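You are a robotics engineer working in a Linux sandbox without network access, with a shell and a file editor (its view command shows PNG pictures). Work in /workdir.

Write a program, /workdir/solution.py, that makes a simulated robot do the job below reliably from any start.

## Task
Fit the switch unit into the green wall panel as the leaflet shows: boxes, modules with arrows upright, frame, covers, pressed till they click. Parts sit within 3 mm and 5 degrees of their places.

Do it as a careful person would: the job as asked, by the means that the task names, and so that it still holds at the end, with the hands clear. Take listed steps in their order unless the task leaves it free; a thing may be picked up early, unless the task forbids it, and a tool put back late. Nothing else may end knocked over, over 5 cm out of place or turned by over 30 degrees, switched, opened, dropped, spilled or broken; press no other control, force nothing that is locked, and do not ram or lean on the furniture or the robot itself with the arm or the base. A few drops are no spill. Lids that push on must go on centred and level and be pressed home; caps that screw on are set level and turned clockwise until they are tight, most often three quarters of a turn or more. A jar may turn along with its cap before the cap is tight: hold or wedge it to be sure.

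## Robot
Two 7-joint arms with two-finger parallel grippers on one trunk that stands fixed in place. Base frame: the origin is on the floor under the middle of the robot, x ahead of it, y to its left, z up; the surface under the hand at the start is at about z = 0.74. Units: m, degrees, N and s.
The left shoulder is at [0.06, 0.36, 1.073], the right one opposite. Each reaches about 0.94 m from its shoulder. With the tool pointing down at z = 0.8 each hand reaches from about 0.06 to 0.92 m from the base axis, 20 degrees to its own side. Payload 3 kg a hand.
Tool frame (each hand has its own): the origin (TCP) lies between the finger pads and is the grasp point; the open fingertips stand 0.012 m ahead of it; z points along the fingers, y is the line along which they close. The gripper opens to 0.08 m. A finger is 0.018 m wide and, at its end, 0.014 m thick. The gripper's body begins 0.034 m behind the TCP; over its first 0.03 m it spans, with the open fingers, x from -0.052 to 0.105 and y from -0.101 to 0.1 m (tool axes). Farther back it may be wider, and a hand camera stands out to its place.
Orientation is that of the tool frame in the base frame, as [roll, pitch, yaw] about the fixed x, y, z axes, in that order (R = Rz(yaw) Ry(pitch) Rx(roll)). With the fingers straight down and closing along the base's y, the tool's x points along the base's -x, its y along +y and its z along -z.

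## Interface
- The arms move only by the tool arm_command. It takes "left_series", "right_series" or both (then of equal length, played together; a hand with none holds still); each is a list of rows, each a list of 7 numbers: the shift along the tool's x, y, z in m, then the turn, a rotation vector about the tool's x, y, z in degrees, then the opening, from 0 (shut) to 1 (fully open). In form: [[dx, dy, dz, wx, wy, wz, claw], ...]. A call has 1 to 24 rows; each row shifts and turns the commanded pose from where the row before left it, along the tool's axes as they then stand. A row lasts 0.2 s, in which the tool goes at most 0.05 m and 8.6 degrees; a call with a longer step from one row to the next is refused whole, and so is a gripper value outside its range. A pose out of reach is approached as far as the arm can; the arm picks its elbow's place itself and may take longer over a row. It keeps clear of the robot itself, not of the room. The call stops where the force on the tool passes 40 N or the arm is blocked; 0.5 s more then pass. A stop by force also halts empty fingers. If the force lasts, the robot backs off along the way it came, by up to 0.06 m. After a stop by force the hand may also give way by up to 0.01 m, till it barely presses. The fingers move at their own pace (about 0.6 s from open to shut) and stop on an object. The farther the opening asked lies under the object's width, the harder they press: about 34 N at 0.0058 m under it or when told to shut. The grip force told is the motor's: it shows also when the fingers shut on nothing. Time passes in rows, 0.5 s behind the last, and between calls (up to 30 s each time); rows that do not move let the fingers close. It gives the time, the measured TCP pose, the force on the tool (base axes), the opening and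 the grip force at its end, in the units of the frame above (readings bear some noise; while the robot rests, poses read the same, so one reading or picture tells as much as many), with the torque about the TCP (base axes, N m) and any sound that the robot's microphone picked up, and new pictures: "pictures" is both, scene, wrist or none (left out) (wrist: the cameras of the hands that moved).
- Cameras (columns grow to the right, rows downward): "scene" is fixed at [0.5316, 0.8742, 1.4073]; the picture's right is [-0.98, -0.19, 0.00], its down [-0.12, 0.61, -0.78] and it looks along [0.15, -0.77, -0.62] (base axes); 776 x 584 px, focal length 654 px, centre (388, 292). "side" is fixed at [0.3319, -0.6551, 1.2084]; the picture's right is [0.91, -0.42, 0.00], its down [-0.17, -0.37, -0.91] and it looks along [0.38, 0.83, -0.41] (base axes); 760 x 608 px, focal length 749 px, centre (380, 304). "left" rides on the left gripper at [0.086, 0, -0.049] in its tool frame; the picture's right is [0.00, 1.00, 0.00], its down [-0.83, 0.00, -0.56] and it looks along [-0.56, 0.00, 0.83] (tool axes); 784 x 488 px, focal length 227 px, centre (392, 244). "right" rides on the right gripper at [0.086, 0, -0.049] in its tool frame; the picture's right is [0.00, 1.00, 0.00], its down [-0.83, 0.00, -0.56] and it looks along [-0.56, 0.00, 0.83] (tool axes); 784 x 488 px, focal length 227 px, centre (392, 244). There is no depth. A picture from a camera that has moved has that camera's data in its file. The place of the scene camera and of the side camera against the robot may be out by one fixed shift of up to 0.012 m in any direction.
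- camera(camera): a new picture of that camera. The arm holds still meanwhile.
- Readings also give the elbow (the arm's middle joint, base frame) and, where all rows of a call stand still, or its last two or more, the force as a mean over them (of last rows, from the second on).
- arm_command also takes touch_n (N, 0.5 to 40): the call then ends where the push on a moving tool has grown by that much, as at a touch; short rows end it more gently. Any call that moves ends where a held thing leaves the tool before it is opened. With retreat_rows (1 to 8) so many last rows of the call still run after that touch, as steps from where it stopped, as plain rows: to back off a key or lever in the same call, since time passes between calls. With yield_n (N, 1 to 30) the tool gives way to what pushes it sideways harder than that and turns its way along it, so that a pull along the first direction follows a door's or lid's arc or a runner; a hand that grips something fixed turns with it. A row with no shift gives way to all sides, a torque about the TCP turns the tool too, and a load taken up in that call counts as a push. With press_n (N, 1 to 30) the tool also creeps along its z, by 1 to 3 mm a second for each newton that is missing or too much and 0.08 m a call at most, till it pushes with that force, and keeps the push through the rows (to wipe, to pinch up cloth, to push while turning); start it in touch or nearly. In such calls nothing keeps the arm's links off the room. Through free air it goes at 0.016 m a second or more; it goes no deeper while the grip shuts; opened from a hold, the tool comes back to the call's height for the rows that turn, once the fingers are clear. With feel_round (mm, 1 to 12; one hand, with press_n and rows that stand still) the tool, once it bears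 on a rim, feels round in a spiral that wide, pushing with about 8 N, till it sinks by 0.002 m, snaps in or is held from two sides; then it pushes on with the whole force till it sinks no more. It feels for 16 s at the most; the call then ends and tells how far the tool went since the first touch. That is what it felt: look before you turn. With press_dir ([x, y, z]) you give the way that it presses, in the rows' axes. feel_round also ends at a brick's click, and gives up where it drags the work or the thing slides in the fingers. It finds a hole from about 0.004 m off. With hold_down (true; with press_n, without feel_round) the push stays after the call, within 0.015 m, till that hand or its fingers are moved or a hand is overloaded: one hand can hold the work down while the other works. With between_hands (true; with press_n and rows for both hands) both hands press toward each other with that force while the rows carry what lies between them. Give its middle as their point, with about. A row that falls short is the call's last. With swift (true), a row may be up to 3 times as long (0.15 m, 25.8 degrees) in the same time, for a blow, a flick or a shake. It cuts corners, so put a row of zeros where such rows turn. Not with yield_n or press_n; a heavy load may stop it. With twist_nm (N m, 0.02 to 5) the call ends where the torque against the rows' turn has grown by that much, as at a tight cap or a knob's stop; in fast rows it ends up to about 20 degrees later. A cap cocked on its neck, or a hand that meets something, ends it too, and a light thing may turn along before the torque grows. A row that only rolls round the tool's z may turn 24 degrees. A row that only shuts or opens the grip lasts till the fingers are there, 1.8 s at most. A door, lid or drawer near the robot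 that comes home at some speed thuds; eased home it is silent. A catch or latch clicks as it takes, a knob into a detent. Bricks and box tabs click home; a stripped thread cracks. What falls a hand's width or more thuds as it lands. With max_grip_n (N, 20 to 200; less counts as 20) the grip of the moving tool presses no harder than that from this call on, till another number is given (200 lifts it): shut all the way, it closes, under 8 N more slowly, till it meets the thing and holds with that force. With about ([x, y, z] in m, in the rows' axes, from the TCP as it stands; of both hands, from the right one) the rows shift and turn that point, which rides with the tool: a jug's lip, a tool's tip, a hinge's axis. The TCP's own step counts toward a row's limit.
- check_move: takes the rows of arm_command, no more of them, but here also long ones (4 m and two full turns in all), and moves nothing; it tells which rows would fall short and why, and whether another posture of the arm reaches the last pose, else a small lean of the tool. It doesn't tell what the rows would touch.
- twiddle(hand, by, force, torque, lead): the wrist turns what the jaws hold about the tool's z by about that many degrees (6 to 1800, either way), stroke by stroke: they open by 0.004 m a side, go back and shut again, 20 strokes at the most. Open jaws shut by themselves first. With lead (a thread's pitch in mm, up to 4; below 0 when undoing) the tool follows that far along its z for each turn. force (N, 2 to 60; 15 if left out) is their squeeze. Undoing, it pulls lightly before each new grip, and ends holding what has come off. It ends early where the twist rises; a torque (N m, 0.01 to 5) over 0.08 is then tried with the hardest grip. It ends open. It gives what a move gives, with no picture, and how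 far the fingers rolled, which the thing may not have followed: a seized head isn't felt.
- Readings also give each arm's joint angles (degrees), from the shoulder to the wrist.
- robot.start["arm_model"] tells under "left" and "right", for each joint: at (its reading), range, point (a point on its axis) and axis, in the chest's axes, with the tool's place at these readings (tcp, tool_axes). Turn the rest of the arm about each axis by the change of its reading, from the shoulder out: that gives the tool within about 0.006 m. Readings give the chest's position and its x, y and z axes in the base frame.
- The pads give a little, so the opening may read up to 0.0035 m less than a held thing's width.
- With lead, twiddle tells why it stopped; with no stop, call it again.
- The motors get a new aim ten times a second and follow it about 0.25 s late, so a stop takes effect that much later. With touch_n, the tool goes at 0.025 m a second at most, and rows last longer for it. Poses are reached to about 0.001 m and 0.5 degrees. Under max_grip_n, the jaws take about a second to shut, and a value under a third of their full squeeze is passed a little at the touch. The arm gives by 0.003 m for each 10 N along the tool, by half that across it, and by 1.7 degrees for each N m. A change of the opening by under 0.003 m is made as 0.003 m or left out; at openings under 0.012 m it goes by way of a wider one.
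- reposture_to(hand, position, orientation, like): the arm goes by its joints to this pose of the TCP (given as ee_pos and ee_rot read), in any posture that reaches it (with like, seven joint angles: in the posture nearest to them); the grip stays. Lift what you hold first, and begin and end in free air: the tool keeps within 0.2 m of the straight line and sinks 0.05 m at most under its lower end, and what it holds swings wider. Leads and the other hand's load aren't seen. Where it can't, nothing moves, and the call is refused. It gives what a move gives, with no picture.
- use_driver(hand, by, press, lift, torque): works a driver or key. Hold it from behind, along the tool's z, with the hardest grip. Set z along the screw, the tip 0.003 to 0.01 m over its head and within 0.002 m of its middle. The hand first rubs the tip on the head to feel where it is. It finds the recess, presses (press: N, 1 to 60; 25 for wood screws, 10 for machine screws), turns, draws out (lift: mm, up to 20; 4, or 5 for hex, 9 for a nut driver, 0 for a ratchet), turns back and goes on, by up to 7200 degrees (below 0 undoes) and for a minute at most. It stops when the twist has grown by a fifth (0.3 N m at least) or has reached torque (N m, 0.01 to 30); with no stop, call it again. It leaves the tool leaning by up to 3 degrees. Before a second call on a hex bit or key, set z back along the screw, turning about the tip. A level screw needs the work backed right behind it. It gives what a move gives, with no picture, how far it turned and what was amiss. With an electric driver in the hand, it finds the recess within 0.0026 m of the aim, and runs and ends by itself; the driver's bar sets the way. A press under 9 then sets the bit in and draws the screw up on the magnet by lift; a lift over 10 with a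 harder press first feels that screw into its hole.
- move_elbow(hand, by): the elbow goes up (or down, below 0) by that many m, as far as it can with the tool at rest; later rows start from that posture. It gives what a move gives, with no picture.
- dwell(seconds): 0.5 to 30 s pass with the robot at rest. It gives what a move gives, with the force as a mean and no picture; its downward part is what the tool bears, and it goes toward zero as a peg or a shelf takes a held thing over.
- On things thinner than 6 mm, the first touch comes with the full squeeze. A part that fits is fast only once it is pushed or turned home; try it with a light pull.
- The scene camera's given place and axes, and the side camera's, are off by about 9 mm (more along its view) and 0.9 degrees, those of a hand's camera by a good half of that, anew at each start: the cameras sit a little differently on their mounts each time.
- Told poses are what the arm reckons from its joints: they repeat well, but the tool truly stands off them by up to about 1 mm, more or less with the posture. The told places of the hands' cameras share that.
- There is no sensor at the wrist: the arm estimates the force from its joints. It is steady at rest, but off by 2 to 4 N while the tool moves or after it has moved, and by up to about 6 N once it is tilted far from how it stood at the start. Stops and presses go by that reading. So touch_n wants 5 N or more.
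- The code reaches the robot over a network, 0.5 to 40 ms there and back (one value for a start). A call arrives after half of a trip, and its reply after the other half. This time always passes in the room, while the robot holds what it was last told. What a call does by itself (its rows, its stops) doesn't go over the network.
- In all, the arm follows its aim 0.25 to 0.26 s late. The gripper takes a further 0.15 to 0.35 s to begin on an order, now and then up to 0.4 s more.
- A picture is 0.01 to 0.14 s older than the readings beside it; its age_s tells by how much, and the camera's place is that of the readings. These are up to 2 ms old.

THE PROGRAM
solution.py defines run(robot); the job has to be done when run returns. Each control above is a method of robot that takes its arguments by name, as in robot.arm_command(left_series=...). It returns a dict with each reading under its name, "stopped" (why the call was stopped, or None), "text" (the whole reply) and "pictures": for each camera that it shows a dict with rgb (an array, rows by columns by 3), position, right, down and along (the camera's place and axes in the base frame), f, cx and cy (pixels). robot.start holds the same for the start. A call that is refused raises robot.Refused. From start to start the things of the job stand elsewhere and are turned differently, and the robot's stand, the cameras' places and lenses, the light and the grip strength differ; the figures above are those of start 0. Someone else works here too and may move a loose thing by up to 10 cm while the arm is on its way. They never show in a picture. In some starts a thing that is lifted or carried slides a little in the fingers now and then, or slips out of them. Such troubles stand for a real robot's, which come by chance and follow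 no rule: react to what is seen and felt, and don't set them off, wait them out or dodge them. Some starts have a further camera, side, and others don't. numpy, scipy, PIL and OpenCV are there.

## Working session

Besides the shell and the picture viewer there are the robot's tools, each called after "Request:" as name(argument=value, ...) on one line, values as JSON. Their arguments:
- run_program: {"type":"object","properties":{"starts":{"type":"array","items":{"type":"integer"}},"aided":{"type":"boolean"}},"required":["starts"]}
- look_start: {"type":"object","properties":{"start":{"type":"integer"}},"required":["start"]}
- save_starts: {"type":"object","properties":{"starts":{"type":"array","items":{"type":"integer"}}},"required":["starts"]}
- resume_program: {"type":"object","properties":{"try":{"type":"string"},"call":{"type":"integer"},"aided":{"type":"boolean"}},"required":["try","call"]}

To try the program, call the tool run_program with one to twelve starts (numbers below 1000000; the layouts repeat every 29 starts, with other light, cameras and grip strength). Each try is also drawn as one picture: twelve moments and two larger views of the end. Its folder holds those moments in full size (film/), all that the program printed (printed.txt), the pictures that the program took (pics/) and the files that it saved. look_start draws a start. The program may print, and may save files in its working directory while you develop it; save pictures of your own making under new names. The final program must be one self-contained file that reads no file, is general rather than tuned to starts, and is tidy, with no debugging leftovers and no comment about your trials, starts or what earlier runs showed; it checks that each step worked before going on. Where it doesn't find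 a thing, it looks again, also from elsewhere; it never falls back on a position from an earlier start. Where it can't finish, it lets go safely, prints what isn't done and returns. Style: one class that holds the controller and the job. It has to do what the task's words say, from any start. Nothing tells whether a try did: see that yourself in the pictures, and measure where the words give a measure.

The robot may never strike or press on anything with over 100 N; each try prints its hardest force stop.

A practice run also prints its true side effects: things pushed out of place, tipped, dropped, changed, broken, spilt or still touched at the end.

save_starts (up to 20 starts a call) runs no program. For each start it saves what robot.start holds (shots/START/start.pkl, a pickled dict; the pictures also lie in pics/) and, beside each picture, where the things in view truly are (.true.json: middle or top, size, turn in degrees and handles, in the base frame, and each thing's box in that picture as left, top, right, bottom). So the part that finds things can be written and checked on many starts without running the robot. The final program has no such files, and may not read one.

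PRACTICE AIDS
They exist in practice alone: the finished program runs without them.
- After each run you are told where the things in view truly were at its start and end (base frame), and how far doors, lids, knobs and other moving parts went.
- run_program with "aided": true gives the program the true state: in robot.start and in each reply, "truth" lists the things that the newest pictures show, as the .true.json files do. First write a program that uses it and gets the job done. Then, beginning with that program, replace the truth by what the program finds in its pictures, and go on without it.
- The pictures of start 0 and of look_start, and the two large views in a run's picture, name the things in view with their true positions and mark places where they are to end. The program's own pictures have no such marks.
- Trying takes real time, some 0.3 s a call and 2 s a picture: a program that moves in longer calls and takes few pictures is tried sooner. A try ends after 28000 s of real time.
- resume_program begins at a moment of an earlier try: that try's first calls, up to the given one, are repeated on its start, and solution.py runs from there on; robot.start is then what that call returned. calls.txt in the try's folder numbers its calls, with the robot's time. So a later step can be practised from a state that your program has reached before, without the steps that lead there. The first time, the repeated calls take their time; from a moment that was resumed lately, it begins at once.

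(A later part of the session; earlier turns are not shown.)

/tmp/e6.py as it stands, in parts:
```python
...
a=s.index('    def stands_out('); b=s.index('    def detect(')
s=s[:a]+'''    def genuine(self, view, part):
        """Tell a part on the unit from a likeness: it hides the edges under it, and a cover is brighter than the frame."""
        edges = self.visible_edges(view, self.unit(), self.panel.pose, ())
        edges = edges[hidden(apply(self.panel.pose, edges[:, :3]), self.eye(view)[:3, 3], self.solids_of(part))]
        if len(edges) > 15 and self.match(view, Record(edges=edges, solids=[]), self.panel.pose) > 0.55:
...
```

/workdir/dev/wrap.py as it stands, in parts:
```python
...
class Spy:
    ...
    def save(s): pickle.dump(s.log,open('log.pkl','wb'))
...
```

```bash
cd /workdir && cat src/6_job.py src/7_run.py
```

```text
    # ------------------------------------------------------------ measuring at the panel

    def unit(self):
        """The panel and what is fitted to it as one model, with the edges that show from above."""
        parts = [(inv(self.panel.pose) @ part.pose, SHAPES[part.name]) for part in [self.panel, *self.fitted]]
        solids = [solid for pose, model in parts for solid in move_solids(pose, model.solids)]
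        edges = np.vstack([move_edges(pose, model.edges) for pose, model in parts])
        return Record(edges=edges[~hidden(edges[:, :3], 1e5 * UP, solids)], solids=solids)

    def track_panel(self, view, others=()):
        """Measure the panel anew, for it stands loose; the fitted parts go with it, the frame with some play."""
        unit, spread = self.unit(), (5, 5, 1, 0.2, 0.2, 3)
        match, pose = self.lock_on(view, unit, level(self.panel.pose), spread, others)
        if match < 0.4 and (guess := self.spot_panel(view, 0)) is not None:
            match, pose = best_of([(match, pose), self.lock_on(view, unit, level(guess), spread, others)])
        if match < 0.35 or abs(pose[2, 3] - self.panel.pose[2, 3]) > 4:
            raise Trouble("the panel is not where it was")
        for part in self.fitted:
            part.pose = pose @ inv(self.panel.pose) @ part.pose
        self.panel.pose = pose
        if frame := self.frame():
            others = [*others, *(solid for part in self.fitted if part is not frame for solid in self.solids_of(part))]
            frame.pose = self.fit([view], SHAPES["frame"], frame.pose, (0.5, 0.5, 0.01, 0.01, 0.01, 0.3), REACHES[0], others)

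    def track_held(self, view):
        """Measure how the held part sits in the fingers: about as it was taken, unless it has clearly slid."""
        part, model = self.held, self.held.model
        if not self.holding():
            raise Trouble(f"the {part.name} has slipped out of the fingers")
        best = (0.0, None)
        for x, z, pitch in sorted(product((0, 5, -5), (0, 5, 10, -5), (0, 10, -10)), key=norm):
            guess = view.tool @ shift(x, 0, z) @ turn(y=pitch) @ inv(part.grasp)
            best = best_of([best, self.lock_on(view, model, guess, (3, 3, 3, 1, 1, 1))])
            if best[0] > 0.68:
                break
        if best[0] < 0.4:
            raise Trouble(f"the {part.name} sits oddly in the fingers")
        match, pose = self.lock_on(view, model, view.tool @ inv(part.taken), (3, 3, 3, 0.6, 0.6, 0.6))
        part.pose = pose if match > best[0] - 0.05 else best[1]
        part.grasp = inv(part.pose) @ view.tool

    def holding(self):
        return bool(self.held) and abs(self.opening(self.hand) + 1 - self.held.model.width) < 4

    def in_seat(self, view, name, y):
        """The part as a picture shows it in its seat, perhaps still proud; None if it is not there or lies askew."""
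        model = SHAPES[name]
        self.track_panel(view, move_solids(self.seats(name, y)[0], model.solids))
        others = self.fixed_solids()
        seat, best = self.seats(name, y)[0], (0.45, None)
        for z in (0, 1.5, 4, 8, 14):
            pose = self.fit([view], model, seat @ shift(z=z), (2, 2, 2, 2, 2, 2), others=others)
            best = best_of([best, (self.match(view, model, pose, others) - 0.005 * z, pose)])
        part = Record(name=name, pose=best[1], score=best[0], hole=y)
        if part.pose is None or self.fill(view, model, part.pose[None], others)[0][0] < 0.65 or not self.genuine(view, part):
            return None
        part.offset = untwist(inv(seat) @ part.pose)
        square = norm(part.offset[3:5]) < 7 and abs(part.offset[5]) < 4
        if square and norm(part.offset[:2]) < 3 + (model.family == "module") and part.offset[2] < model.proud:
            self.loose = [other for other in self.loose if norm((other.pose - part.pose)[:3, 3]) > 10]
            return part
        self.note([part])
        return None

    # ------------------------------------------------------------ handling parts

    def choose(self, name, y, detour):
        """The easiest plan for one of the loose parts of a name; with a detour it may lead to a free spot first."""
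        parts = self.locate(name)
        name, seats = parts[0].name, self.rests(parts[0]) if parts[0].name in TIPPED else self.seats(name, y)
        plans = [plan for part in parts for plan in self.plans(part, seats)]
        if detour and all(plan.cost > 50 for plan in plans):
            spots = list(islice((spot for spot in self.spots(name) if self.plans(Record(name=name, pose=spot), seats)), 24))
            plans += [plan for part in parts for plan in self.plans(part, spots, aside=True)]
        if not plans:
            parts[0].score = 0.0
            self.postpone()
            raise Trouble(f"there is no way to take the {name}")
        return min(plans, key=lambda plan: plan.cost)

    def postpone(self):
        """Let the next part wait for the others in its step of the leaflet, which may be what hems it in."""
        families = [SHAPES[name].family for name, _ in self.todo]
        self.todo.insert(families.count(families[0]) - 1, self.todo.pop(0))

    def confirm(self, part):
        """Measure a part from close by; returns whether it lies about as it was known."""
        view, model, known = self.view, SHAPES[part.name], part.pose
        _, pose = best_of(self.lock_on(view, model, shift(z=z) @ known, (8, 8, 4, 5, 5, 8)) for z in (0, -4, 4))
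        seen = self.identify(view, part.name, pose)
        if seen and seen.score > 0.5:
            part.name, part.pose, part.score = seen.name, seen.pose, seen.score + 0.2
            turned = min(model.turns, key=lambda spin: norm(untwist(inv(known) @ seen.pose @ turn(z=spin))[3:]))
            change = untwist(inv(known) @ seen.pose @ turn(z=turned))
            if SHAPES[seen.name] is model and norm(change[:3]) < 12 and norm(change[3:]) < 10:
                part.pose = seen.pose @ turn(z=turned)
                self.review([view])
                return True
            self.note([])
        else:
            part.score = 0.0
            self.review([view], [model.family])
        return False

    def fetch(self, name, y, detour):
        """Pick a part up; returns the plan that it was taken by."""
        for _ in range(5):
            plan = self.choose(name, y, detour)
            hand, part = plan.hand, plan.part
            way = part.name, hand, plan.key
            self.tried[way] += 1
            self.use(hand)
            self.grip(hand, plan.gape)
            self.travel(hand, part.pose @ plan.hover, look=True)
            if self.confirm(part) and self.approach(plan, self.obstacles(but=part)) > 0:
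                break
            self.tried[way] -= bool(part.score)
        else:
            raise Trouble(f"the {name} was not where it seemed to be")
        self.grip(hand, plan.gape)
        self.move(hand, self.toward(hand, part.pose @ shift(z=-16) @ plan.hover), step=8)
        if self.feel(hand, part.pose @ plan.take) > 3.5:
            raise Trouble(f"the fingers met something beside the {name}")
        self.grip(hand, 0)
        self.held = Record(name=part.name, model=plan.model, taken=plan.grasp, grasp=plan.grasp)
        self.loose = [other for other in self.loose if other is not part]
        if not self.holding():
            raise Trouble(f"the fingers missed the {name}")
        self.tried[way] -= 1
        self.rise(hand, 20)
        return plan

    def align(self, y, number, offset):
        """Bring the held part exactly to an offset from its seat, by pictures that show both."""
        hand, part = self.hand, self.held
        for _ in range(4):
            self.track_held(self.view)
            self.track_panel(self.view, self.solids_of(part))
            seat = self.seats(part.name, y)[number]
            miss, goal = untwist(inv(seat @ offset) @ part.pose), seat @ offset @ part.grasp
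            body = apply(seat @ shift(z=self.drop(part.model, part.grasp)) @ part.grasp, BODY)
            if self.slack(hand, goal) < -2 or norm(miss[:2]) > 25 or clearance(body, self.obstacles()) < 2:
                raise Trouble(f"the {part.name} can't be brought to its seat as it is held")
            if norm(miss[:2]) < 1.8 and abs(miss[2]) < 3 and norm(miss[3:]) < 1.3:
                return self.settle(hand, goal)
            self.move(hand, self.toward(hand, goal), step=4, look=True)
        raise Trouble(f"the {part.name} does not keep still in the fingers")

    def lower(self, y, number, nudge):
        """Lower the held part into its seat as far as the fingers allow; returns by how much it was held up."""
        hand, part, model = self.hand, self.held, self.held.model

        def miss(height):
            return self.feel(hand, self.seats(part.name, y)[number] @ shift(*nudge, height) @ part.grasp)

        self.align(y, number, shift(*nudge, model.stops[0]))
        for height in model.stops[1:]:
            if miss(height) > 2.5:
                return np.inf
            self.look(hand)
            self.align(y, number, shift(*nudge, height))
        drop = self.drop(model, part.grasp)
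        return miss(drop + 0.7) if drop else miss(-1.0) - 1.0

    def insert(self, plan, y):
        """Carry the held part to its seat and put it in; a module is pressed home from the hold.

        If the part meets a rim, or the module does not click, it is lifted and tried anew, a little to the side.
        """
        hand, part, model, clicks = self.hand, self.held, self.held.model, self.clicks
        module = model.family == "module"
        outward = np.array([0, 0.8 * np.sign(y) * module])      # keeps a plate off its neighbour's
        nudges = (1.2 if module else 0.6) * np.array([(0, 0), (0, 0), (1, 0), (-1, 0), (0, 1), (0, -1), (0, 0)])
        self.travel(hand, self.seats(part.name, y)[plan.seat] @ shift(z=model.entry + 16) @ part.grasp, look=True)
        for attempt, nudge in enumerate(nudges):
            if attempt:
                above = self.seats(part.name, y)[plan.seat] @ shift(z=model.stops[0] + 2)
                self.move(hand, above @ part.grasp, step=8, look=True)
            miss = self.lower(y, plan.seat, outward + nudge)
            if module and miss < 3.5:
                self.push(hand, PRESS)
                self.rise(hand, 0)
            if self.clicks > clicks or miss < 2.7 and not module:
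                return
        if miss > 5:
            raise Trouble(f"the {part.name} does not go into its seat")

    def release(self, hand):
        """Let go and take a picture from above."""
        model, self.held = self.held.model, None
        self.grip(hand, model.gapes[1])
        self.rise(hand, 45, look=True)

    def put(self, pose):
        """Bring the tool down to about a pose, till the held part touches the table, and let go."""
        self.travel(self.hand, shift(z=45) @ pose)
        self.feel(self.hand, shift(z=-5) @ pose)
        self.release(self.hand)

    def lay_down(self, spot=None):
        """Lay the held part on a spot, or on the first one that is within reach."""
        hand, part = self.hand, self.held
        if spot is None:
            spots = [spot for spot in self.spots(part.name) if self.slack(hand, spot @ part.grasp) > 10]
            if not spots:
                raise Trouble(f"there is no room to lay the {part.name} down")
            spot = min(spots[:8], key=lambda spot: abs(self.roll(hand, spot @ part.grasp) + 45))
        self.put(self.laying(part.model, spot, part.grasp))
        self.note([Record(name=part.name, pose=spot, score=0.6)])

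    def turn_over(self):
        """Pass the upturned part to the other hand, which takes it by its face."""
        giver, taker, part = self.hand, OTHER[self.hand], self.held
        model, upright = part.model, SHAPES[part.model.family]
        yaws = {giver: -90, taker: -90 * (model.family == "frame")}

        def awkward(grasp):
            pose = part.pose @ model.own @ grasp
            return norm(untwist(inv(self.aim[taker]) @ pose)[3:]) - norm((pose - self.tool(giver))[:3, 3]) / 5

        self.travel(giver, meeting(giver, yaws[giver], 0, 200))
        try:
            self.swing(giver, yaws[giver], 88, 0)
            self.track_held(self.look(giver))
            self.grip(taker, upright.gapes[0])
            self.move(taker, meeting(taker, yaws[taker], 0, 280))
            self.swing(taker, yaws[taker], 88, 150)
            grasp = min((grasp for _, lean, grasp in self.grasps(upright) if not lean), key=awkward)
            self.move(taker, part.pose @ model.own @ grasp @ shift(z=-45))
            self.feel(taker, part.pose @ model.own @ grasp)
            self.grip(taker, 0)
            if abs(self.opening(taker) + 1 - upright.width) > 4:
                self.grip(taker, upright.gapes[0])
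                raise Trouble(f"the other hand missed the {part.name}")
            self.hand, self.held = taker, Record(name=model.family, model=upright, taken=grasp, grasp=grasp)
            self.grip(giver, model.gapes[0])
        finally:
            for hand in (OTHER[self.hand], self.hand):
                if angle(-self.aim[hand][:3, 2], UP) > 45:
                    self.move(hand, self.aim[hand] @ shift(z=-100))
                    self.swing(hand, yaws[hand], 0, 240)
                self.use(self.hand)

    def set_upright(self, plan):
        """Rock a fallen part back onto its foot, or turn an upturned one over; then see which part it is."""
        if plan.part.name.startswith("fallen"):
            self.put(plan.place)
        else:
            self.turn_over()
            self.lay_down()
        self.grip(self.hand, 80)
        self.gaze(self.hand, self.tool(self.hand)[:3, 3] - 60 * UP, 0, 15, 200)
        self.review([self.view], [plan.model.family])

    def press(self, part, limit, y=0.0):
        """Press on a part with the fingertips: on the rim of a box or a socket, else on its middle line."""
        hand, top = self.hand, SHAPES[part.name].high
        opening = {"box": 58, "socket cover": 30}.get(part.name, 0)
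        yaw = 90 * round(wrap(heading(self.aim[hand]) - heading(part.pose)) / 90)
        ways = product((0, 90, -90, 180), range(-30, 36, 5))
        for spin, lean in sorted(ways, key=lambda way: abs(way[0]) / 12 + abs(way[1])):
            pose = stance(heading(part.pose) + yaw + spin, lean)
            pose[:3, 3] = apply(part.pose, np.array([[0, y, top]]))[0] - (pose @ lowest_edge(lean))[:3, 3]
            if self.slack(hand, pose) > 8 and self.room(shift(z=4) @ pose, opening, self.obstacles()) > 0:
                break
        else:
            raise Trouble(f"the {part.name} is out of reach")
        self.grip(hand, opening)
        self.move(hand, shift(z=25) @ pose, shift(z=6) @ pose, step=15)
        self.feel(hand, shift(z=-12 - max(part.offset[2], 0)) @ pose)
        if SHAPES[part.name].family == "module":      # draws it to the middle of its box, and off its neighbour's plate
            way = part.pose[:3, :2] @ ((0, 0.8 * np.sign(part.hole)) - part.offset[:2])
            self.push(hand, 7)
            self.send(hand, [shift(*share * way) @ self.aim[hand] for share in (0.4, 0.8, 1.2)])
        self.push(hand, limit)
        self.rise(hand, 45, look=True)

    def wedged(self, part):
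        """Whether a part is the frame and lies on the modules so that the fingers find no room in its windows."""
        seats = self.seats("frame", 0)
        return part.name == "frame" and norm((part.pose - seats[0])[:3, 3]) < 45 and not self.plans(part, seats)

    def shove(self, frame):
        """Slide the frame toward its seat with the fingers' flanks, by the side that stands out most."""
        half, sides = SHAPES["frame"].half, []
        rim = apply(frame.pose, rectangle(*half, 0, step=10)[:, :3])
        for quarter in range(4):
            side = self.panel.pose @ turn(z=90 * quarter) @ shift(half[quarter % 2])
            x, y, _ = apply(inv(side), rim).T
            sides.append((x.max(), side @ shift(y=np.average(y, weights=x.clip(0.01)))))
        out, side = best_of(sides)
        for lean, hand, spin in product((0, 10, -10, 20, -20), (self.hand, OTHER[self.hand]), (0, 180)):
            goal = side @ shift(8.5, 0, 4) @ stance(spin, lean) @ shift(z=-FINGERTIP)
            start = shift(*(out + 10) * side[:3, 0]) @ goal
            if self.slack(hand, start) > 8 and min(self.room(pose, 30, self.fixed_solids()) for pose in (start, goal)) > 0:
                break
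        else:
            raise Trouble("the frame is out of reach")
        self.use(hand)
        self.grip(hand, 30)
        self.travel(hand, shift(z=45) @ start)
        if self.feel(hand, start) < 3.5:
            self.feel(hand, goal)
        self.loose.remove(frame)
        self.move(hand, shift(*3 * side[:3, 0]) @ self.aim[hand])
        self.rise(hand, 45, look=True)

    # ------------------------------------------------------------ the job

    def bring(self, name, y):
        """Put a part into its seat, by way of a free spot if it can't be taken as it has to go in."""
        if self.wedged(part := self.locate(name)[0]):
            return self.shove(part)
        detour = True
        for _ in range(5):
            plan = self.fetch(name, y, detour)
            detour = plan.spot is None
            if not detour:
                self.lay_down(plan.spot)
            elif plan.part.name in TIPPED:
                self.set_upright(plan)
            else:
                break
        else:
            raise Trouble(f"the {name} could not be taken upright")
        self.insert(plan, y)
        self.release(self.hand)

    def finish(self, name, y):
        """Press the part in the newest picture till it clicks or another lets go; the frame only has to lie flat."""
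        for attempt in range(4):
            part = self.in_seat(self.view, name, y)
            if part is None:
                raise Trouble(f"the {name} is not in its seat")
            flat = part.offset[2] < 1.2 and norm(part.offset[3:5]) < 1.0
            if (flat if name == "frame" else self.owed != 1) or attempt == 3:
                break
            if name == "frame":
                self.press(part, 12, PITCH / 2 * np.sign(part.offset[3]))
            else:
                self.press(part, PRESS + 2 * attempt)
        if self.owed == 1 and part.offset[2] > 2.5:
            raise Trouble(f"the {name} stands proud")
        self.owed -= name == "frame"
        part.pose = self.seats(name, y)[0] @ shift(*part.offset[:2]) @ turn(z=part.offset[5])
        self.fitted.append(part)
        self.todo.remove((name, y))
        self.note([])

    def recover(self):
        """Get the hand free after a trouble: lay down what it holds, or else let go, and rise."""
        hand = self.hand
        if self.holding():
            with suppress(Trouble):
                self.rise(hand, 30)
            with suppress(Trouble):
                return self.lay_down()
            self.feel(hand, shift(z=self.table - self.tool(hand)[2, 3]) @ self.tool(hand))
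        lost, self.held = self.held, None
        self.grip(hand, min(80, max(self.opening(hand) + 8, self.claw[hand])))
        self.rise(hand, 50)
        self.grip(hand, 80)
        if lost and self.gaze(hand, np.r_[self.tool(hand)[:2, 3], self.table], 0, 10, 300):
            self.review([self.view], [lost.model.family])

    def fit_next(self):
        """Fit the next part; after a trouble, see what has become of it and go on from there."""
        self.owed = 1
        for attempt in range(8):
            name, y = self.todo[0]
            try:
                if attempt:
                    self.recover()
                    self.gaze(self.hand, self.seats(name, y)[0][:3, 3], 0, 15, 190)
                    seated = self.in_seat(self.view, name, y)
                    known = sum(part.name == name and part.score > 0.42 for part in self.loose) + bool(seated)
                    self.review([self.view], [SHAPES[name].family] * bool(known < self.wanted()[name]))
                if not (attempt and seated):
                    self.bring(name, y)
                return self.finish(name, y)
            except self.troubles as trouble:
                print(f"Trying again: {trouble}.")
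                self.upset.add(SHAPES[name].family)
        raise Trouble(f"the {name} could not be fitted")

    def secure(self):
        """While a click is owed, press on the topmost part in each hole in turn, the latest last."""
        tops = {part.hole: part for part in self.fitted if part.name != "frame"}
        for part in 3 * sorted(tops.values(), key=lambda part: part is self.fitted[-1]):
            if self.owed > 0:
                try:
                    self.track_panel(self.view)
                    self.press(part, PRESS)
                except self.troubles as trouble:
                    print(f"Trying again: {trouble}.")
                    self.rise(self.hand, 30, look=True)
        if self.owed > 0:
            print(f"Not confirmed: the {self.fitted[-1].name} is in its seat, but a click is missing.")

    def work(self):
        """The whole job: calibrate, look around, fit the parts in their order, and clear the hands."""
        try:
            for hand in HANDS[::-1]:
                self.find_leaflet(self.calibrate(hand))
                self.survey(hand, ["box", "module", "cover", "frame"])
            while self.todo:
                self.fit_next()
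                self.secure()
        except self.troubles as trouble:
            left = ", ".join(name for name, _ in self.todo) or "the last check of the covers"
            print(f"Stopped: {trouble}. Not done: {left}.")
            with suppress(*self.troubles):
                self.recover()
        with suppress(*self.troubles):
            self.park(self.hand)


def run(robot):
    Fitter(robot).work()
```

```bash
cd /workdir && sed -n 1,18p src/1_head.py; sed -n 140,319p src/1_head.py
```

```text
"""Fit the switch unit into the wall panel: boxes, modules, frame, covers.

Lengths are in millimetres and angles in degrees; poses are 4 x 4 matrices.
In a part's own frame x points up the wall (along a module's arrow) and z out of it.
"""
from collections import Counter
from contextlib import suppress
from itertools import islice, product
from types import SimpleNamespace as Record

import cv2
import numpy as np
from numpy.linalg import inv, norm
from scipy.spatial.transform import Rotation


# ---------------------------------------------------------------- geometry

PITCH = 71.0        # between the panel's holes
HOLES = (PITCH, 0.0, -PITCH)
STAND = 76.0        # the panel's face over the table, with its legs and the board under them


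def shape(edges, solids, **facts):
    """What a camera sees of a part (edges), what fills space (solids), and how it is handled.

    half, low, high: its extent;  seat: its origin's height over the panel when it is home;
    width, tip: the gap between the fingers and the height of their tips when it is held;
    gapes: the openings to come with and to let go with;  landing: the height over the panel of what the tips meet;
    turns: the turns about z that leave it the same;  entry: how far over its seat it first meets the unit;
    stops: the heights over its seat at which it is lined up on its way in;  proud: the most that may be pressed away;
    leans: how the hand may lean on it;  lean: how far with a firm hold;
    holds: the turns and the places along y at which it is taken;  period: the turn after which its outline repeats.
    """
    xs, ys = (np.linspace(-half - 8, half + 8, min(int(half / 3.5) + 4, 36)) for half in facts["half"])
    facts = {"holds": list(product((0, 90, 180, 270), [0])), "leans": range(-30, 36, 5), "period": 90, **facts}
    return Record(edges=np.vstack(edges), solids=solids, field=grid(xs, ys, [0]), **facts)


def module_shape(*prints):
    slots = [rectangle(1.5, 4.5, 0, x=s * 29.5) for s in (1, -1)] + [rectangle(4.5, 1.5, 0, y=s * 29.5) for s in (1, -1)]
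    edges = [rectangle(35, 35, 0), rectangle(21, 21, 0), rectangle(21, 21, 9), *slots]
    if prints:
        edges += [rectangle(18.5, 18.5, 12), outline([(17.5, 0), (11.8, 4.5), (11.8, -4.5)], 12, 3), *prints]
    solids = [prism(35, -1.5, 0), prism(21, 0, 12, bevel=(2.5, 3)), prism(27, -28, -1.5, 8)]
    return shape(edges, solids, family="module", half=(35, 35), low=-28, high=12, seat=2.7,
                 width=42.0, tip=0.5, gapes=(62, 50), landing=0, turns=(0,), entry=27, stops=(31, 5), proud=20, lean=30)


def cover_shape(edges, solids, high, turns):
    return shape([rectangle(27.5, 27.5, z, step=step) for z, step in ((0, 4.5), (-2.2, 9), (-12, 4.5))] + edges,
                 [prism(27.5, -12, 0), *solids], family="cover", half=(27.5, 27.5), low=-12, high=high,
                 seat=17.5, width=55.0, tip=-7.5, gapes=(70, 62), landing=11.6, turns=turns,
                 entry=11, stops=(15, 9.5), proud=3.5, lean=15)


def rocker_shape():
    key = shift(z=4.1) @ turn(y=-3.5)
    edges = np.vstack([rectangle(24, 24, 0, step=6), rectangle(1.5, 6, 0, x=-16.8, step=3)])
    return cover_shape([move_edges(key, edges)], move_solids(key, [prism(24, -6, 0)]), 5.5, (0,))


def frame_shape():
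    edges, solids = [rectangle(40.1, 111.1, 0), rectangle(40.1, 111.1, -9, step=9)], []
    for y in HOLES:
        edges += [rectangle(28.4, 28.4, 0, y=y, step=6), rectangle(22.1, 22.1, -7, y=y, step=6)]
    for half, top in ((28.4, 0), (22.1, -7)):
        solids += [cuboid((half, -111.1, -9), (40.1, 111.1, top)), cuboid((-40.1, -111.1, -9), (-half, 111.1, top))]
        bars = [(-111.1, -PITCH - half), (half - PITCH, -half), (half, PITCH - half), (PITCH + half, 111.1)]
        solids += [cuboid((-40.1, a, -9), (40.1, b, top)) for a, b in bars]
    return shape(edges, solids, family="frame", half=(40.1, 111.1), low=-9, high=0, seat=12.0,
                 width=14.2, tip=-6.0, gapes=(26, 24), landing=15, turns=(0, 180), entry=12, stops=(16,), proud=9, lean=30,
                 holds=list(product((0, 180), (-PITCH / 2, PITCH / 2))), leans=range(-30, 61, 5), period=180)


def leaflet_shape():
    """A sheet that leans back on its stand; the origin is on the table under its middle."""
    sheet = shape([rectangle(148.5, 210, 0, step=10)], [cuboid((-149, -210, -120), (149, 210, 0))], half=(148.5, 210))
    pose = shift(z=133) @ turn(y=-63)
    return Record(edges=move_edges(pose, sheet.edges), solids=move_solids(pose, sheet.solids),
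                  field=apply(pose, sheet.field), family="leaflet")


SHAPES = {
    "panel": shape([rectangle(60, 150, 0), rectangle(60, 150, -12.2)] + [circle(34.2, 0, y=y) for y in HOLES]
                   + [circle(3.75, 0, x, y) for x in (40.1, -40.1) for y in (133.4, -133.4)],
                   [cuboid((-60, -150, -64), (60, 150, 0))], family="panel", half=(60, 150), low=-64, high=0),
    "leaflet": leaflet_shape(),
    "box": shape([circle(35.25, 0), circle(31.3, 0)],
                 [prism(35.1, -1.5, 0, 24), prism(33.2, -47, -1.5, 24)], family="box", half=(35.3, 35.3),
                 low=-47, high=0, seat=0.8, width=66.6, tip=-23.0, gapes=(80, 80), landing=4.5,
                 turns=tuple(range(0, 360, 30)), entry=46, stops=(50,), proud=20, lean=30,
                 holds=list(product(range(0, 360, 30), [0])), period=10),
    "module": module_shape(),
    "switch module": module_shape(rectangle(8.2, 7.3, 12, x=1.0)),
    "dimmer module": module_shape(circle(7.3, 12, x=1.1), circle(2.9, 12, x=1.1)),
    "socket module": module_shape(circle(2.2, 12, y=9.5), circle(2.2, 12, y=-9.5)),
    "frame": frame_shape(),
    "cover": cover_shape([], [], 0, (0,)),
    "rocker cover": rocker_shape(),
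    "knob cover": cover_shape([circle(16.4, 11.8)], [prism(16.3, 0, 11.8, 24)], 12, (0, 90, 180, 270)),
    "socket cover": cover_shape([circle(23.5, 6.6), circle(19.3, 6.6), *(circle(2.55, 0.5, y=y) for y in (9.5, -9.5))],
                                [prism(23.4, 0, 0.5, 24)], 7, (0, 180)),
}


def tipped_shape(family, own, edges, **facts):
    """A part that lies on its face or its side, as a shape with z up; own is the part's frame in it."""
    model = SHAPES[family]
    facts = {"half": model.half, "holds": model.holds, "period": model.period, "turns": model.turns, "lean": 10, **facts}
    return shape([move_edges(own, np.vstack(edges))], move_solids(own, model.solids),
                 family=family, own=own, seat=0, landing=-np.inf, **facts)


def fallen_shape(family, own, edges, **facts):
    return tipped_shape(family, own, edges, low=-34, high=35, tip=-8.0, gapes=(80, 80),
                        holds=[(0, 0), (180, 0)], period=360, turns=(0,), lean=40, **facts)


BOX_ALL_ROUND = [SHAPES["box"].edges, circle(31, -47)]
MODULE_ALL_ROUND = [SHAPES["module"].edges, rectangle(35, 35, -1.5, step=9), octagon(22.5, -28)]
TIPPED = {
    "upturned box": tipped_shape("box", shift(z=-47) @ turn(y=180), BOX_ALL_ROUND,
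                                 low=-47, high=0, width=64.0, tip=-20.0, gapes=(80, 80)),
    "upturned module": tipped_shape("module", shift(z=-1.5) @ turn(y=180), MODULE_ALL_ROUND,
                                    low=-13.5, high=26.5, width=56.0, tip=8.0, gapes=(74, 66)),
    "upturned frame": tipped_shape("frame", shift(z=-9) @ turn(y=180),
                                   [rectangle(40.1, 111.1, -9), rectangle(40.1, 111.1, 0, step=9)]
                                   + [rectangle(22.1, 22.1, -9, y=y) for y in HOLES],
                                   low=-9, high=0, width=26.8, tip=-6.0, gapes=(40, 36)),
    "upturned cover": tipped_shape("cover", shift(z=-12) @ turn(y=180),
                                   [rectangle(27.5, 27.5, z) for z in (0, -12)] + [rectangle(22.5, 22.5, -12)],
                                   low=-20, high=0, width=55.0, tip=-7.0, gapes=(70, 62)),
    "fallen box": fallen_shape("box", shift(x=13) @ turn(y=90), BOX_ALL_ROUND, width=66.0),
    "fallen module": fallen_shape("module", turn(y=72), MODULE_ALL_ROUND, width=70.0),
}
SHAPES.update(TIPPED)

# Where the frame lies on its rests or leans steeply, the fingers can reach right through it for a firmer hold.
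RAISED_FRAME = Record(**{**vars(SHAPES["frame"]), "width": 26.8, "tip": -14.5, "gapes": (36, 33), "stops": (23,)})

# The leaflet's steps: each part with the place of its hole along the panel.
STEPS = [("box", 0.0), ("box", PITCH), ("box", -PITCH),
         ("dimmer module", 0.0), ("switch module", PITCH), ("socket module", -PITCH),
         ("frame", 0.0),
         ("socket cover", -PITCH), ("rocker cover", PITCH), ("knob cover", 0.0)]


# ---------------------------------------------------------------- the robot

HANDS = ("left", "right")
OTHER = {"left": "right", "right": "left"}
SIDE = {"left": 1.0, "right": -1.0}
TABLE = 740.0               # about the table's height, till the panel has been measured
UP = np.array([0.0, 0.0, 1.0])
DOWN = turn(y=180)                                            # fingers down, closing along y
CAMERA = shift(86, 0, -49) @ turn(y=-34.2) @ turn(z=90)       # a hand's camera as drawn, in the tool's frame
FINGERTIP = 12.0
WRIST = (207.0, 88.0)       # from the TCP to the wrist's middle: back along the tool, then across it
ARM = 719.0                 # the longest stretch from the shoulder to the wrist
ROLL = (-209.0, 119.0)      # range of the last joint
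BODY = np.vstack([grid(np.linspace(-32, 32, 5), np.linspace(-102, 102, 15), [-34]),
                  grid([-34, 0, 34], [-102, -70, 70, 102], [-60, -95]),
                  grid([-52, 52], [-40, 0, 40], [-50, -95, -140, -200]),
                  grid([0], [-55, 55], [-140, -200]),
                  grid([62, 85, 108], [-24, 0, 24], [-34, -75])])

PARK = (390.0, 430.0, 1100.0)
MEETING = (440.0, 0.0, 950.0)     # where one hand passes a part to the other


def stance(yaw=0.0, lean=0.0):
    """A hand that points down, turned about the vertical and leaned so that its camera rises."""
    return turn(z=yaw) @ DOWN @ turn(y=lean)


def meeting(hand, yaw, tilt, distance):
    """A hand on its own side of the meeting place, tilted from pointing down toward the other."""
    return shift(*MEETING) @ shift(y=SIDE[hand] * distance) @ turn(x=-SIDE[hand] * tilt) @ stance(SIDE[hand] * yaw)


def lowest_edge(lean):
    """The middle of the fingertips' lowest edge in the frame of a leaning tool, as a pose."""
    return shift(-9 * np.sign(lean), 0, FINGERTIP)


def fingers(opening):
    rows = [grid([-9, 0, 9], side * (opening / 2 + np.array(offsets)), zs) for side in (1, -1)
            for offsets, zs in (([0, 7, 14], [12, 3]), ([2, 20], [-8]), ([2, 28], [-22]))]
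    return np.vstack(rows)


# Spreads (x, y, z, then turns) that a fit allows about its first guess.
FREE = (30, 30, 30, 30, 30, 30)
# How many pixels each round of a fit looks for an edge, when it starts from near and from farther off.
REACHES = ((3, 2, 2, 1.5), (6, 4, 3, 2, 2, 1.5), (13, 9, 6, 4, 3, 2, 1.5))
CELL = 3.0                  # of a picture laid flat
PRESS = 30.0                # N: the push on a part that has to click ends here
```

```bash
cd /workdir && python3 - <<'E'
from PIL import Image, ImageDraw
fs=['118_right','122_right','123_right','125_right','195_right','217_left','219_left','229_left','235_left','236_left','238_left','252_right']
W=Image.new('RGB',(1600,3*330))
for i,f in enumerate(fs):
    im=Image.open(f'runs/075_start4115/pics/{f}.png').convert('RGB'); X,Y=im.size
    im=im.crop((X/2-Y*0.5,Y*0.08,X/2+Y*0.5,Y*0.905)).resize((400,330),Image.LANCZOS); ImageDraw.Draw(im).text((2,2),f,fill='yellow',stroke_width=1,stroke_fill='black')
    W.paste(im,((i%4)*400,(i//4)*330))
W.save('view/a.png')
E
cat src/2_motion.py
```

```text
class Trouble(Exception):
    """A step did not go as it should."""


class Fitter:
    """Controls both arms and does the job."""

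    def __init__(self, robot):
        self.robot, self.reply, self.troubles = robot, robot.start, (Trouble, robot.Refused)
        self.aim = {hand: self.tool(hand) for hand in HANDS}      # the commanded poses
        self.claw = {hand: 80.0 for hand in HANDS}
        self.mount = {hand: CAMERA for hand in HANDS}
        self.parked = {hand: False for hand in HANDS}
        self.table, self.wood = TABLE, {}
        self.view = self.panel = self.leaflet = self.held = None
        self.loose, self.fitted, self.todo = [], [], list(STEPS)
        self.upset = set()                                        # families of which a part may have tipped over
        self.clicks = 0                                           # heard so far
        self.owed = 0                                             # catches that have yet to click, or have let go again
        self.tried, self.hand = Counter(), "left"

    # ------------------------------------------------------------ readings and moves

    def tool(self, hand):
        pose = shift(*1000 * np.array(self.reply[hand + "_ee_pos"]))
        pose[:3, :3] = Rotation.from_euler("xyz", self.reply[hand + "_ee_rot"], degrees=True).as_matrix()
        return pose

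    def opening(self, hand):
        return 1000 * self.reply[hand + "_opening"]

    def force(self, hand):
        return np.array(self.reply[hand + "_force"])

    def shoulder(self, hand):
        offset = np.array([60, 360 * SIDE[hand], 0])
        return 1000 * np.array(self.robot.start["chest position"]) + offset

    def bearing(self, hand, pose):
        x, y = (pose[:3, 3] - self.shoulder(hand))[:2]
        return np.degrees(np.arctan2(y, x))

    def roll(self, hand, pose):
        """About where the last joint stands at a pose."""
        middle = np.mean(ROLL)
        return wrap(SIDE[hand] * (heading(pose) - self.bearing(hand, pose)) - middle) + middle

    def slack(self, hand, pose):
        """How far a pose lies within the arm's stretch and the last joint's range."""
        wrist = pose[:3, 3] - WRIST[0] * pose[:3, 2] - self.shoulder(hand)
        along = wrist @ pose[:3, 2]
        across = norm(wrist - along * pose[:3, 2])
        roll = self.roll(hand, pose)
        return min(ARM - np.hypot(along, across - WRIST[1]), roll - ROLL[0] - 8, ROLL[1] - 8 - roll)

    def path(self, hand, start, goal, step=40.0):
        """Poses a row apart on the straight way to a goal, yawing the way that the last joint allows."""
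        yaws = [self.bearing(hand, pose) + SIDE[hand] * self.roll(hand, pose) for pose in (start, goal)]
        yaw = yaws[1] - yaws[0] if max(abs(start[2, 1]), abs(goal[2, 1])) < 0.6 else 0.0
        tilt = untwist(inv(start) @ turn(z=-yaw) @ goal)[3:]
        way = goal[:3, 3] - start[:3, 3]
        count = int(max(norm(way) / step, (abs(yaw) + norm(tilt)) / 8)) + 1
        poses = []
        for share in np.arange(1, count + 1) / count:
            poses.append(turn(z=share * yaw) @ start @ turn(*share * tilt))
            poses[-1][:3, 3] = start[:3, 3] + share * way
        return poses

    def send(self, hand, poses, look=False, **options):
        """Run through poses; returns why the arm was stopped, or None."""
        poses = list(poses) + [poses[-1]] * look
        while poses:
            part, poses, start = poses[:24], poses[24:], self.aim[hand]
            steps = [untwist(inv(a) @ b) for a, b in zip([start, *part], part)]
            rows = [[*(step[:3] / 1000).tolist(), *step[3:].tolist(), self.claw[hand] / 80] for step in steps]
            pictures = {"pictures": "wrist"} if look and not poses else {}
            self.reply = self.robot.arm_command(**{hand + "_series": rows}, **options, **pictures)
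            self.aim[hand] = part[-1]
            heard = self.reply["text"].partition("heard")[2].split("\n")[0]
            clicks = heard.count("snap") + heard.count("click")
            self.clicks += clicks
            self.owed += heard.count("pop") - clicks
            if self.reply["stopped"]:
                self.aim[hand] = self.tool(hand)
                return self.reply["stopped"]
        if look:
            self.keep_view(hand, self.reply["pictures"][hand])
        return None

    def move(self, hand, *goals, step=40.0, look=False, **options):
        """Go through free air by way of the goals."""
        poses = [self.aim[hand]]
        for goal in goals:
            if goal is goals[-1] or not np.allclose(goal, poses[-1]):
                poses += self.path(hand, poses[-1], goal, step)
        stopped = self.send(hand, poses[1:], look, **options)
        if stopped:
            raise Trouble(f"the {hand} hand was stopped: {stopped}")
        miss = untwist(inv(self.aim[hand]) @ self.tool(hand))
        if norm(miss[:3]) > 6 or norm(miss[3:]) > 3:
            if norm(self.force(hand)) < 8:
                self.aim[hand] = self.tool(hand)
            raise Trouble(f"the {hand} hand fell short of its goal")
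        self.aim[hand] = self.aim[hand] @ twist(miss / 2)

    def swing(self, hand, yaw, tilt, distance):
        """Go by the joints to a pose at the meeting place, with the elbow high and the forearm rolled by the tilt."""
        pose = meeting(hand, yaw, tilt, distance)
        joints = [0, 10, 15, 145, 1.15 * tilt, 65, yaw - 0.8 * tilt]
        angles = Rotation.from_matrix(pose[:3, :3]).as_euler("xyz", degrees=True)
        self.reply = self.robot.reposture_to(hand=hand, position=(pose[:3, 3] / 1000).tolist(),
                                             orientation=angles.tolist(), like=joints)
        self.aim[hand], self.parked[hand] = self.tool(hand), False
        if self.reply["stopped"]:
            raise Trouble(f"the {hand} hand was stopped: {self.reply['stopped']}")

    def toward(self, hand, goal):
        """The command that brings the tool from where it reads to a goal close by."""
        return self.aim[hand] @ inv(self.tool(hand)) @ goal

    def settle(self, hand, goal):
        """Bring the tool exactly to a goal close by, going by its readings."""
        self.move(hand, self.toward(hand, goal), step=4)
        for _ in range(3):
            miss = untwist(inv(self.tool(hand)) @ goal)
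            if norm(miss[:3]) > 0.4 or norm(miss[3:]) > 0.35:
                self.move(hand, self.aim[hand] @ twist(0.6 * miss))

    def feel(self, hand, goal):
        """Go slowly to a goal, or till the hand touches something; returns how far from the goal it ends."""
        self.send(hand, self.path(hand, self.aim[hand], self.toward(hand, goal), 5), touch_n=6)
        return norm(self.tool(hand)[:3, 3] - goal[:3, 3])

    def push(self, hand, limit):
        """Press down by small steps, giving way sideways, till no click is owed or the force reaches the limit."""
        for _ in range(24):
            force = self.force(hand)
            if self.owed <= 0 or norm(force) > limit:
                return
            aside = 0.12 * force[:2] * (norm(force[:2]) > 5)
            if self.send(hand, [shift(*aside, -np.clip((limit - force[2]) / 6, 1, 2.5)) @ self.aim[hand]]):
                return

    def rise(self, hand, height, look=False):
        self.move(hand, shift(z=self.tool(hand)[2, 3] - self.aim[hand][2, 3] + height) @ self.aim[hand], step=15, look=look)

    def grip(self, hand, width):
        if width != self.claw[hand]:
            self.claw[hand] = width
            self.send(hand, [self.aim[hand]] * 2)

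    def look(self, hand):
        if self.send(hand, [self.aim[hand]], look=True):
            raise Trouble(f"the {hand} hand could not hold still")
        return self.view
```

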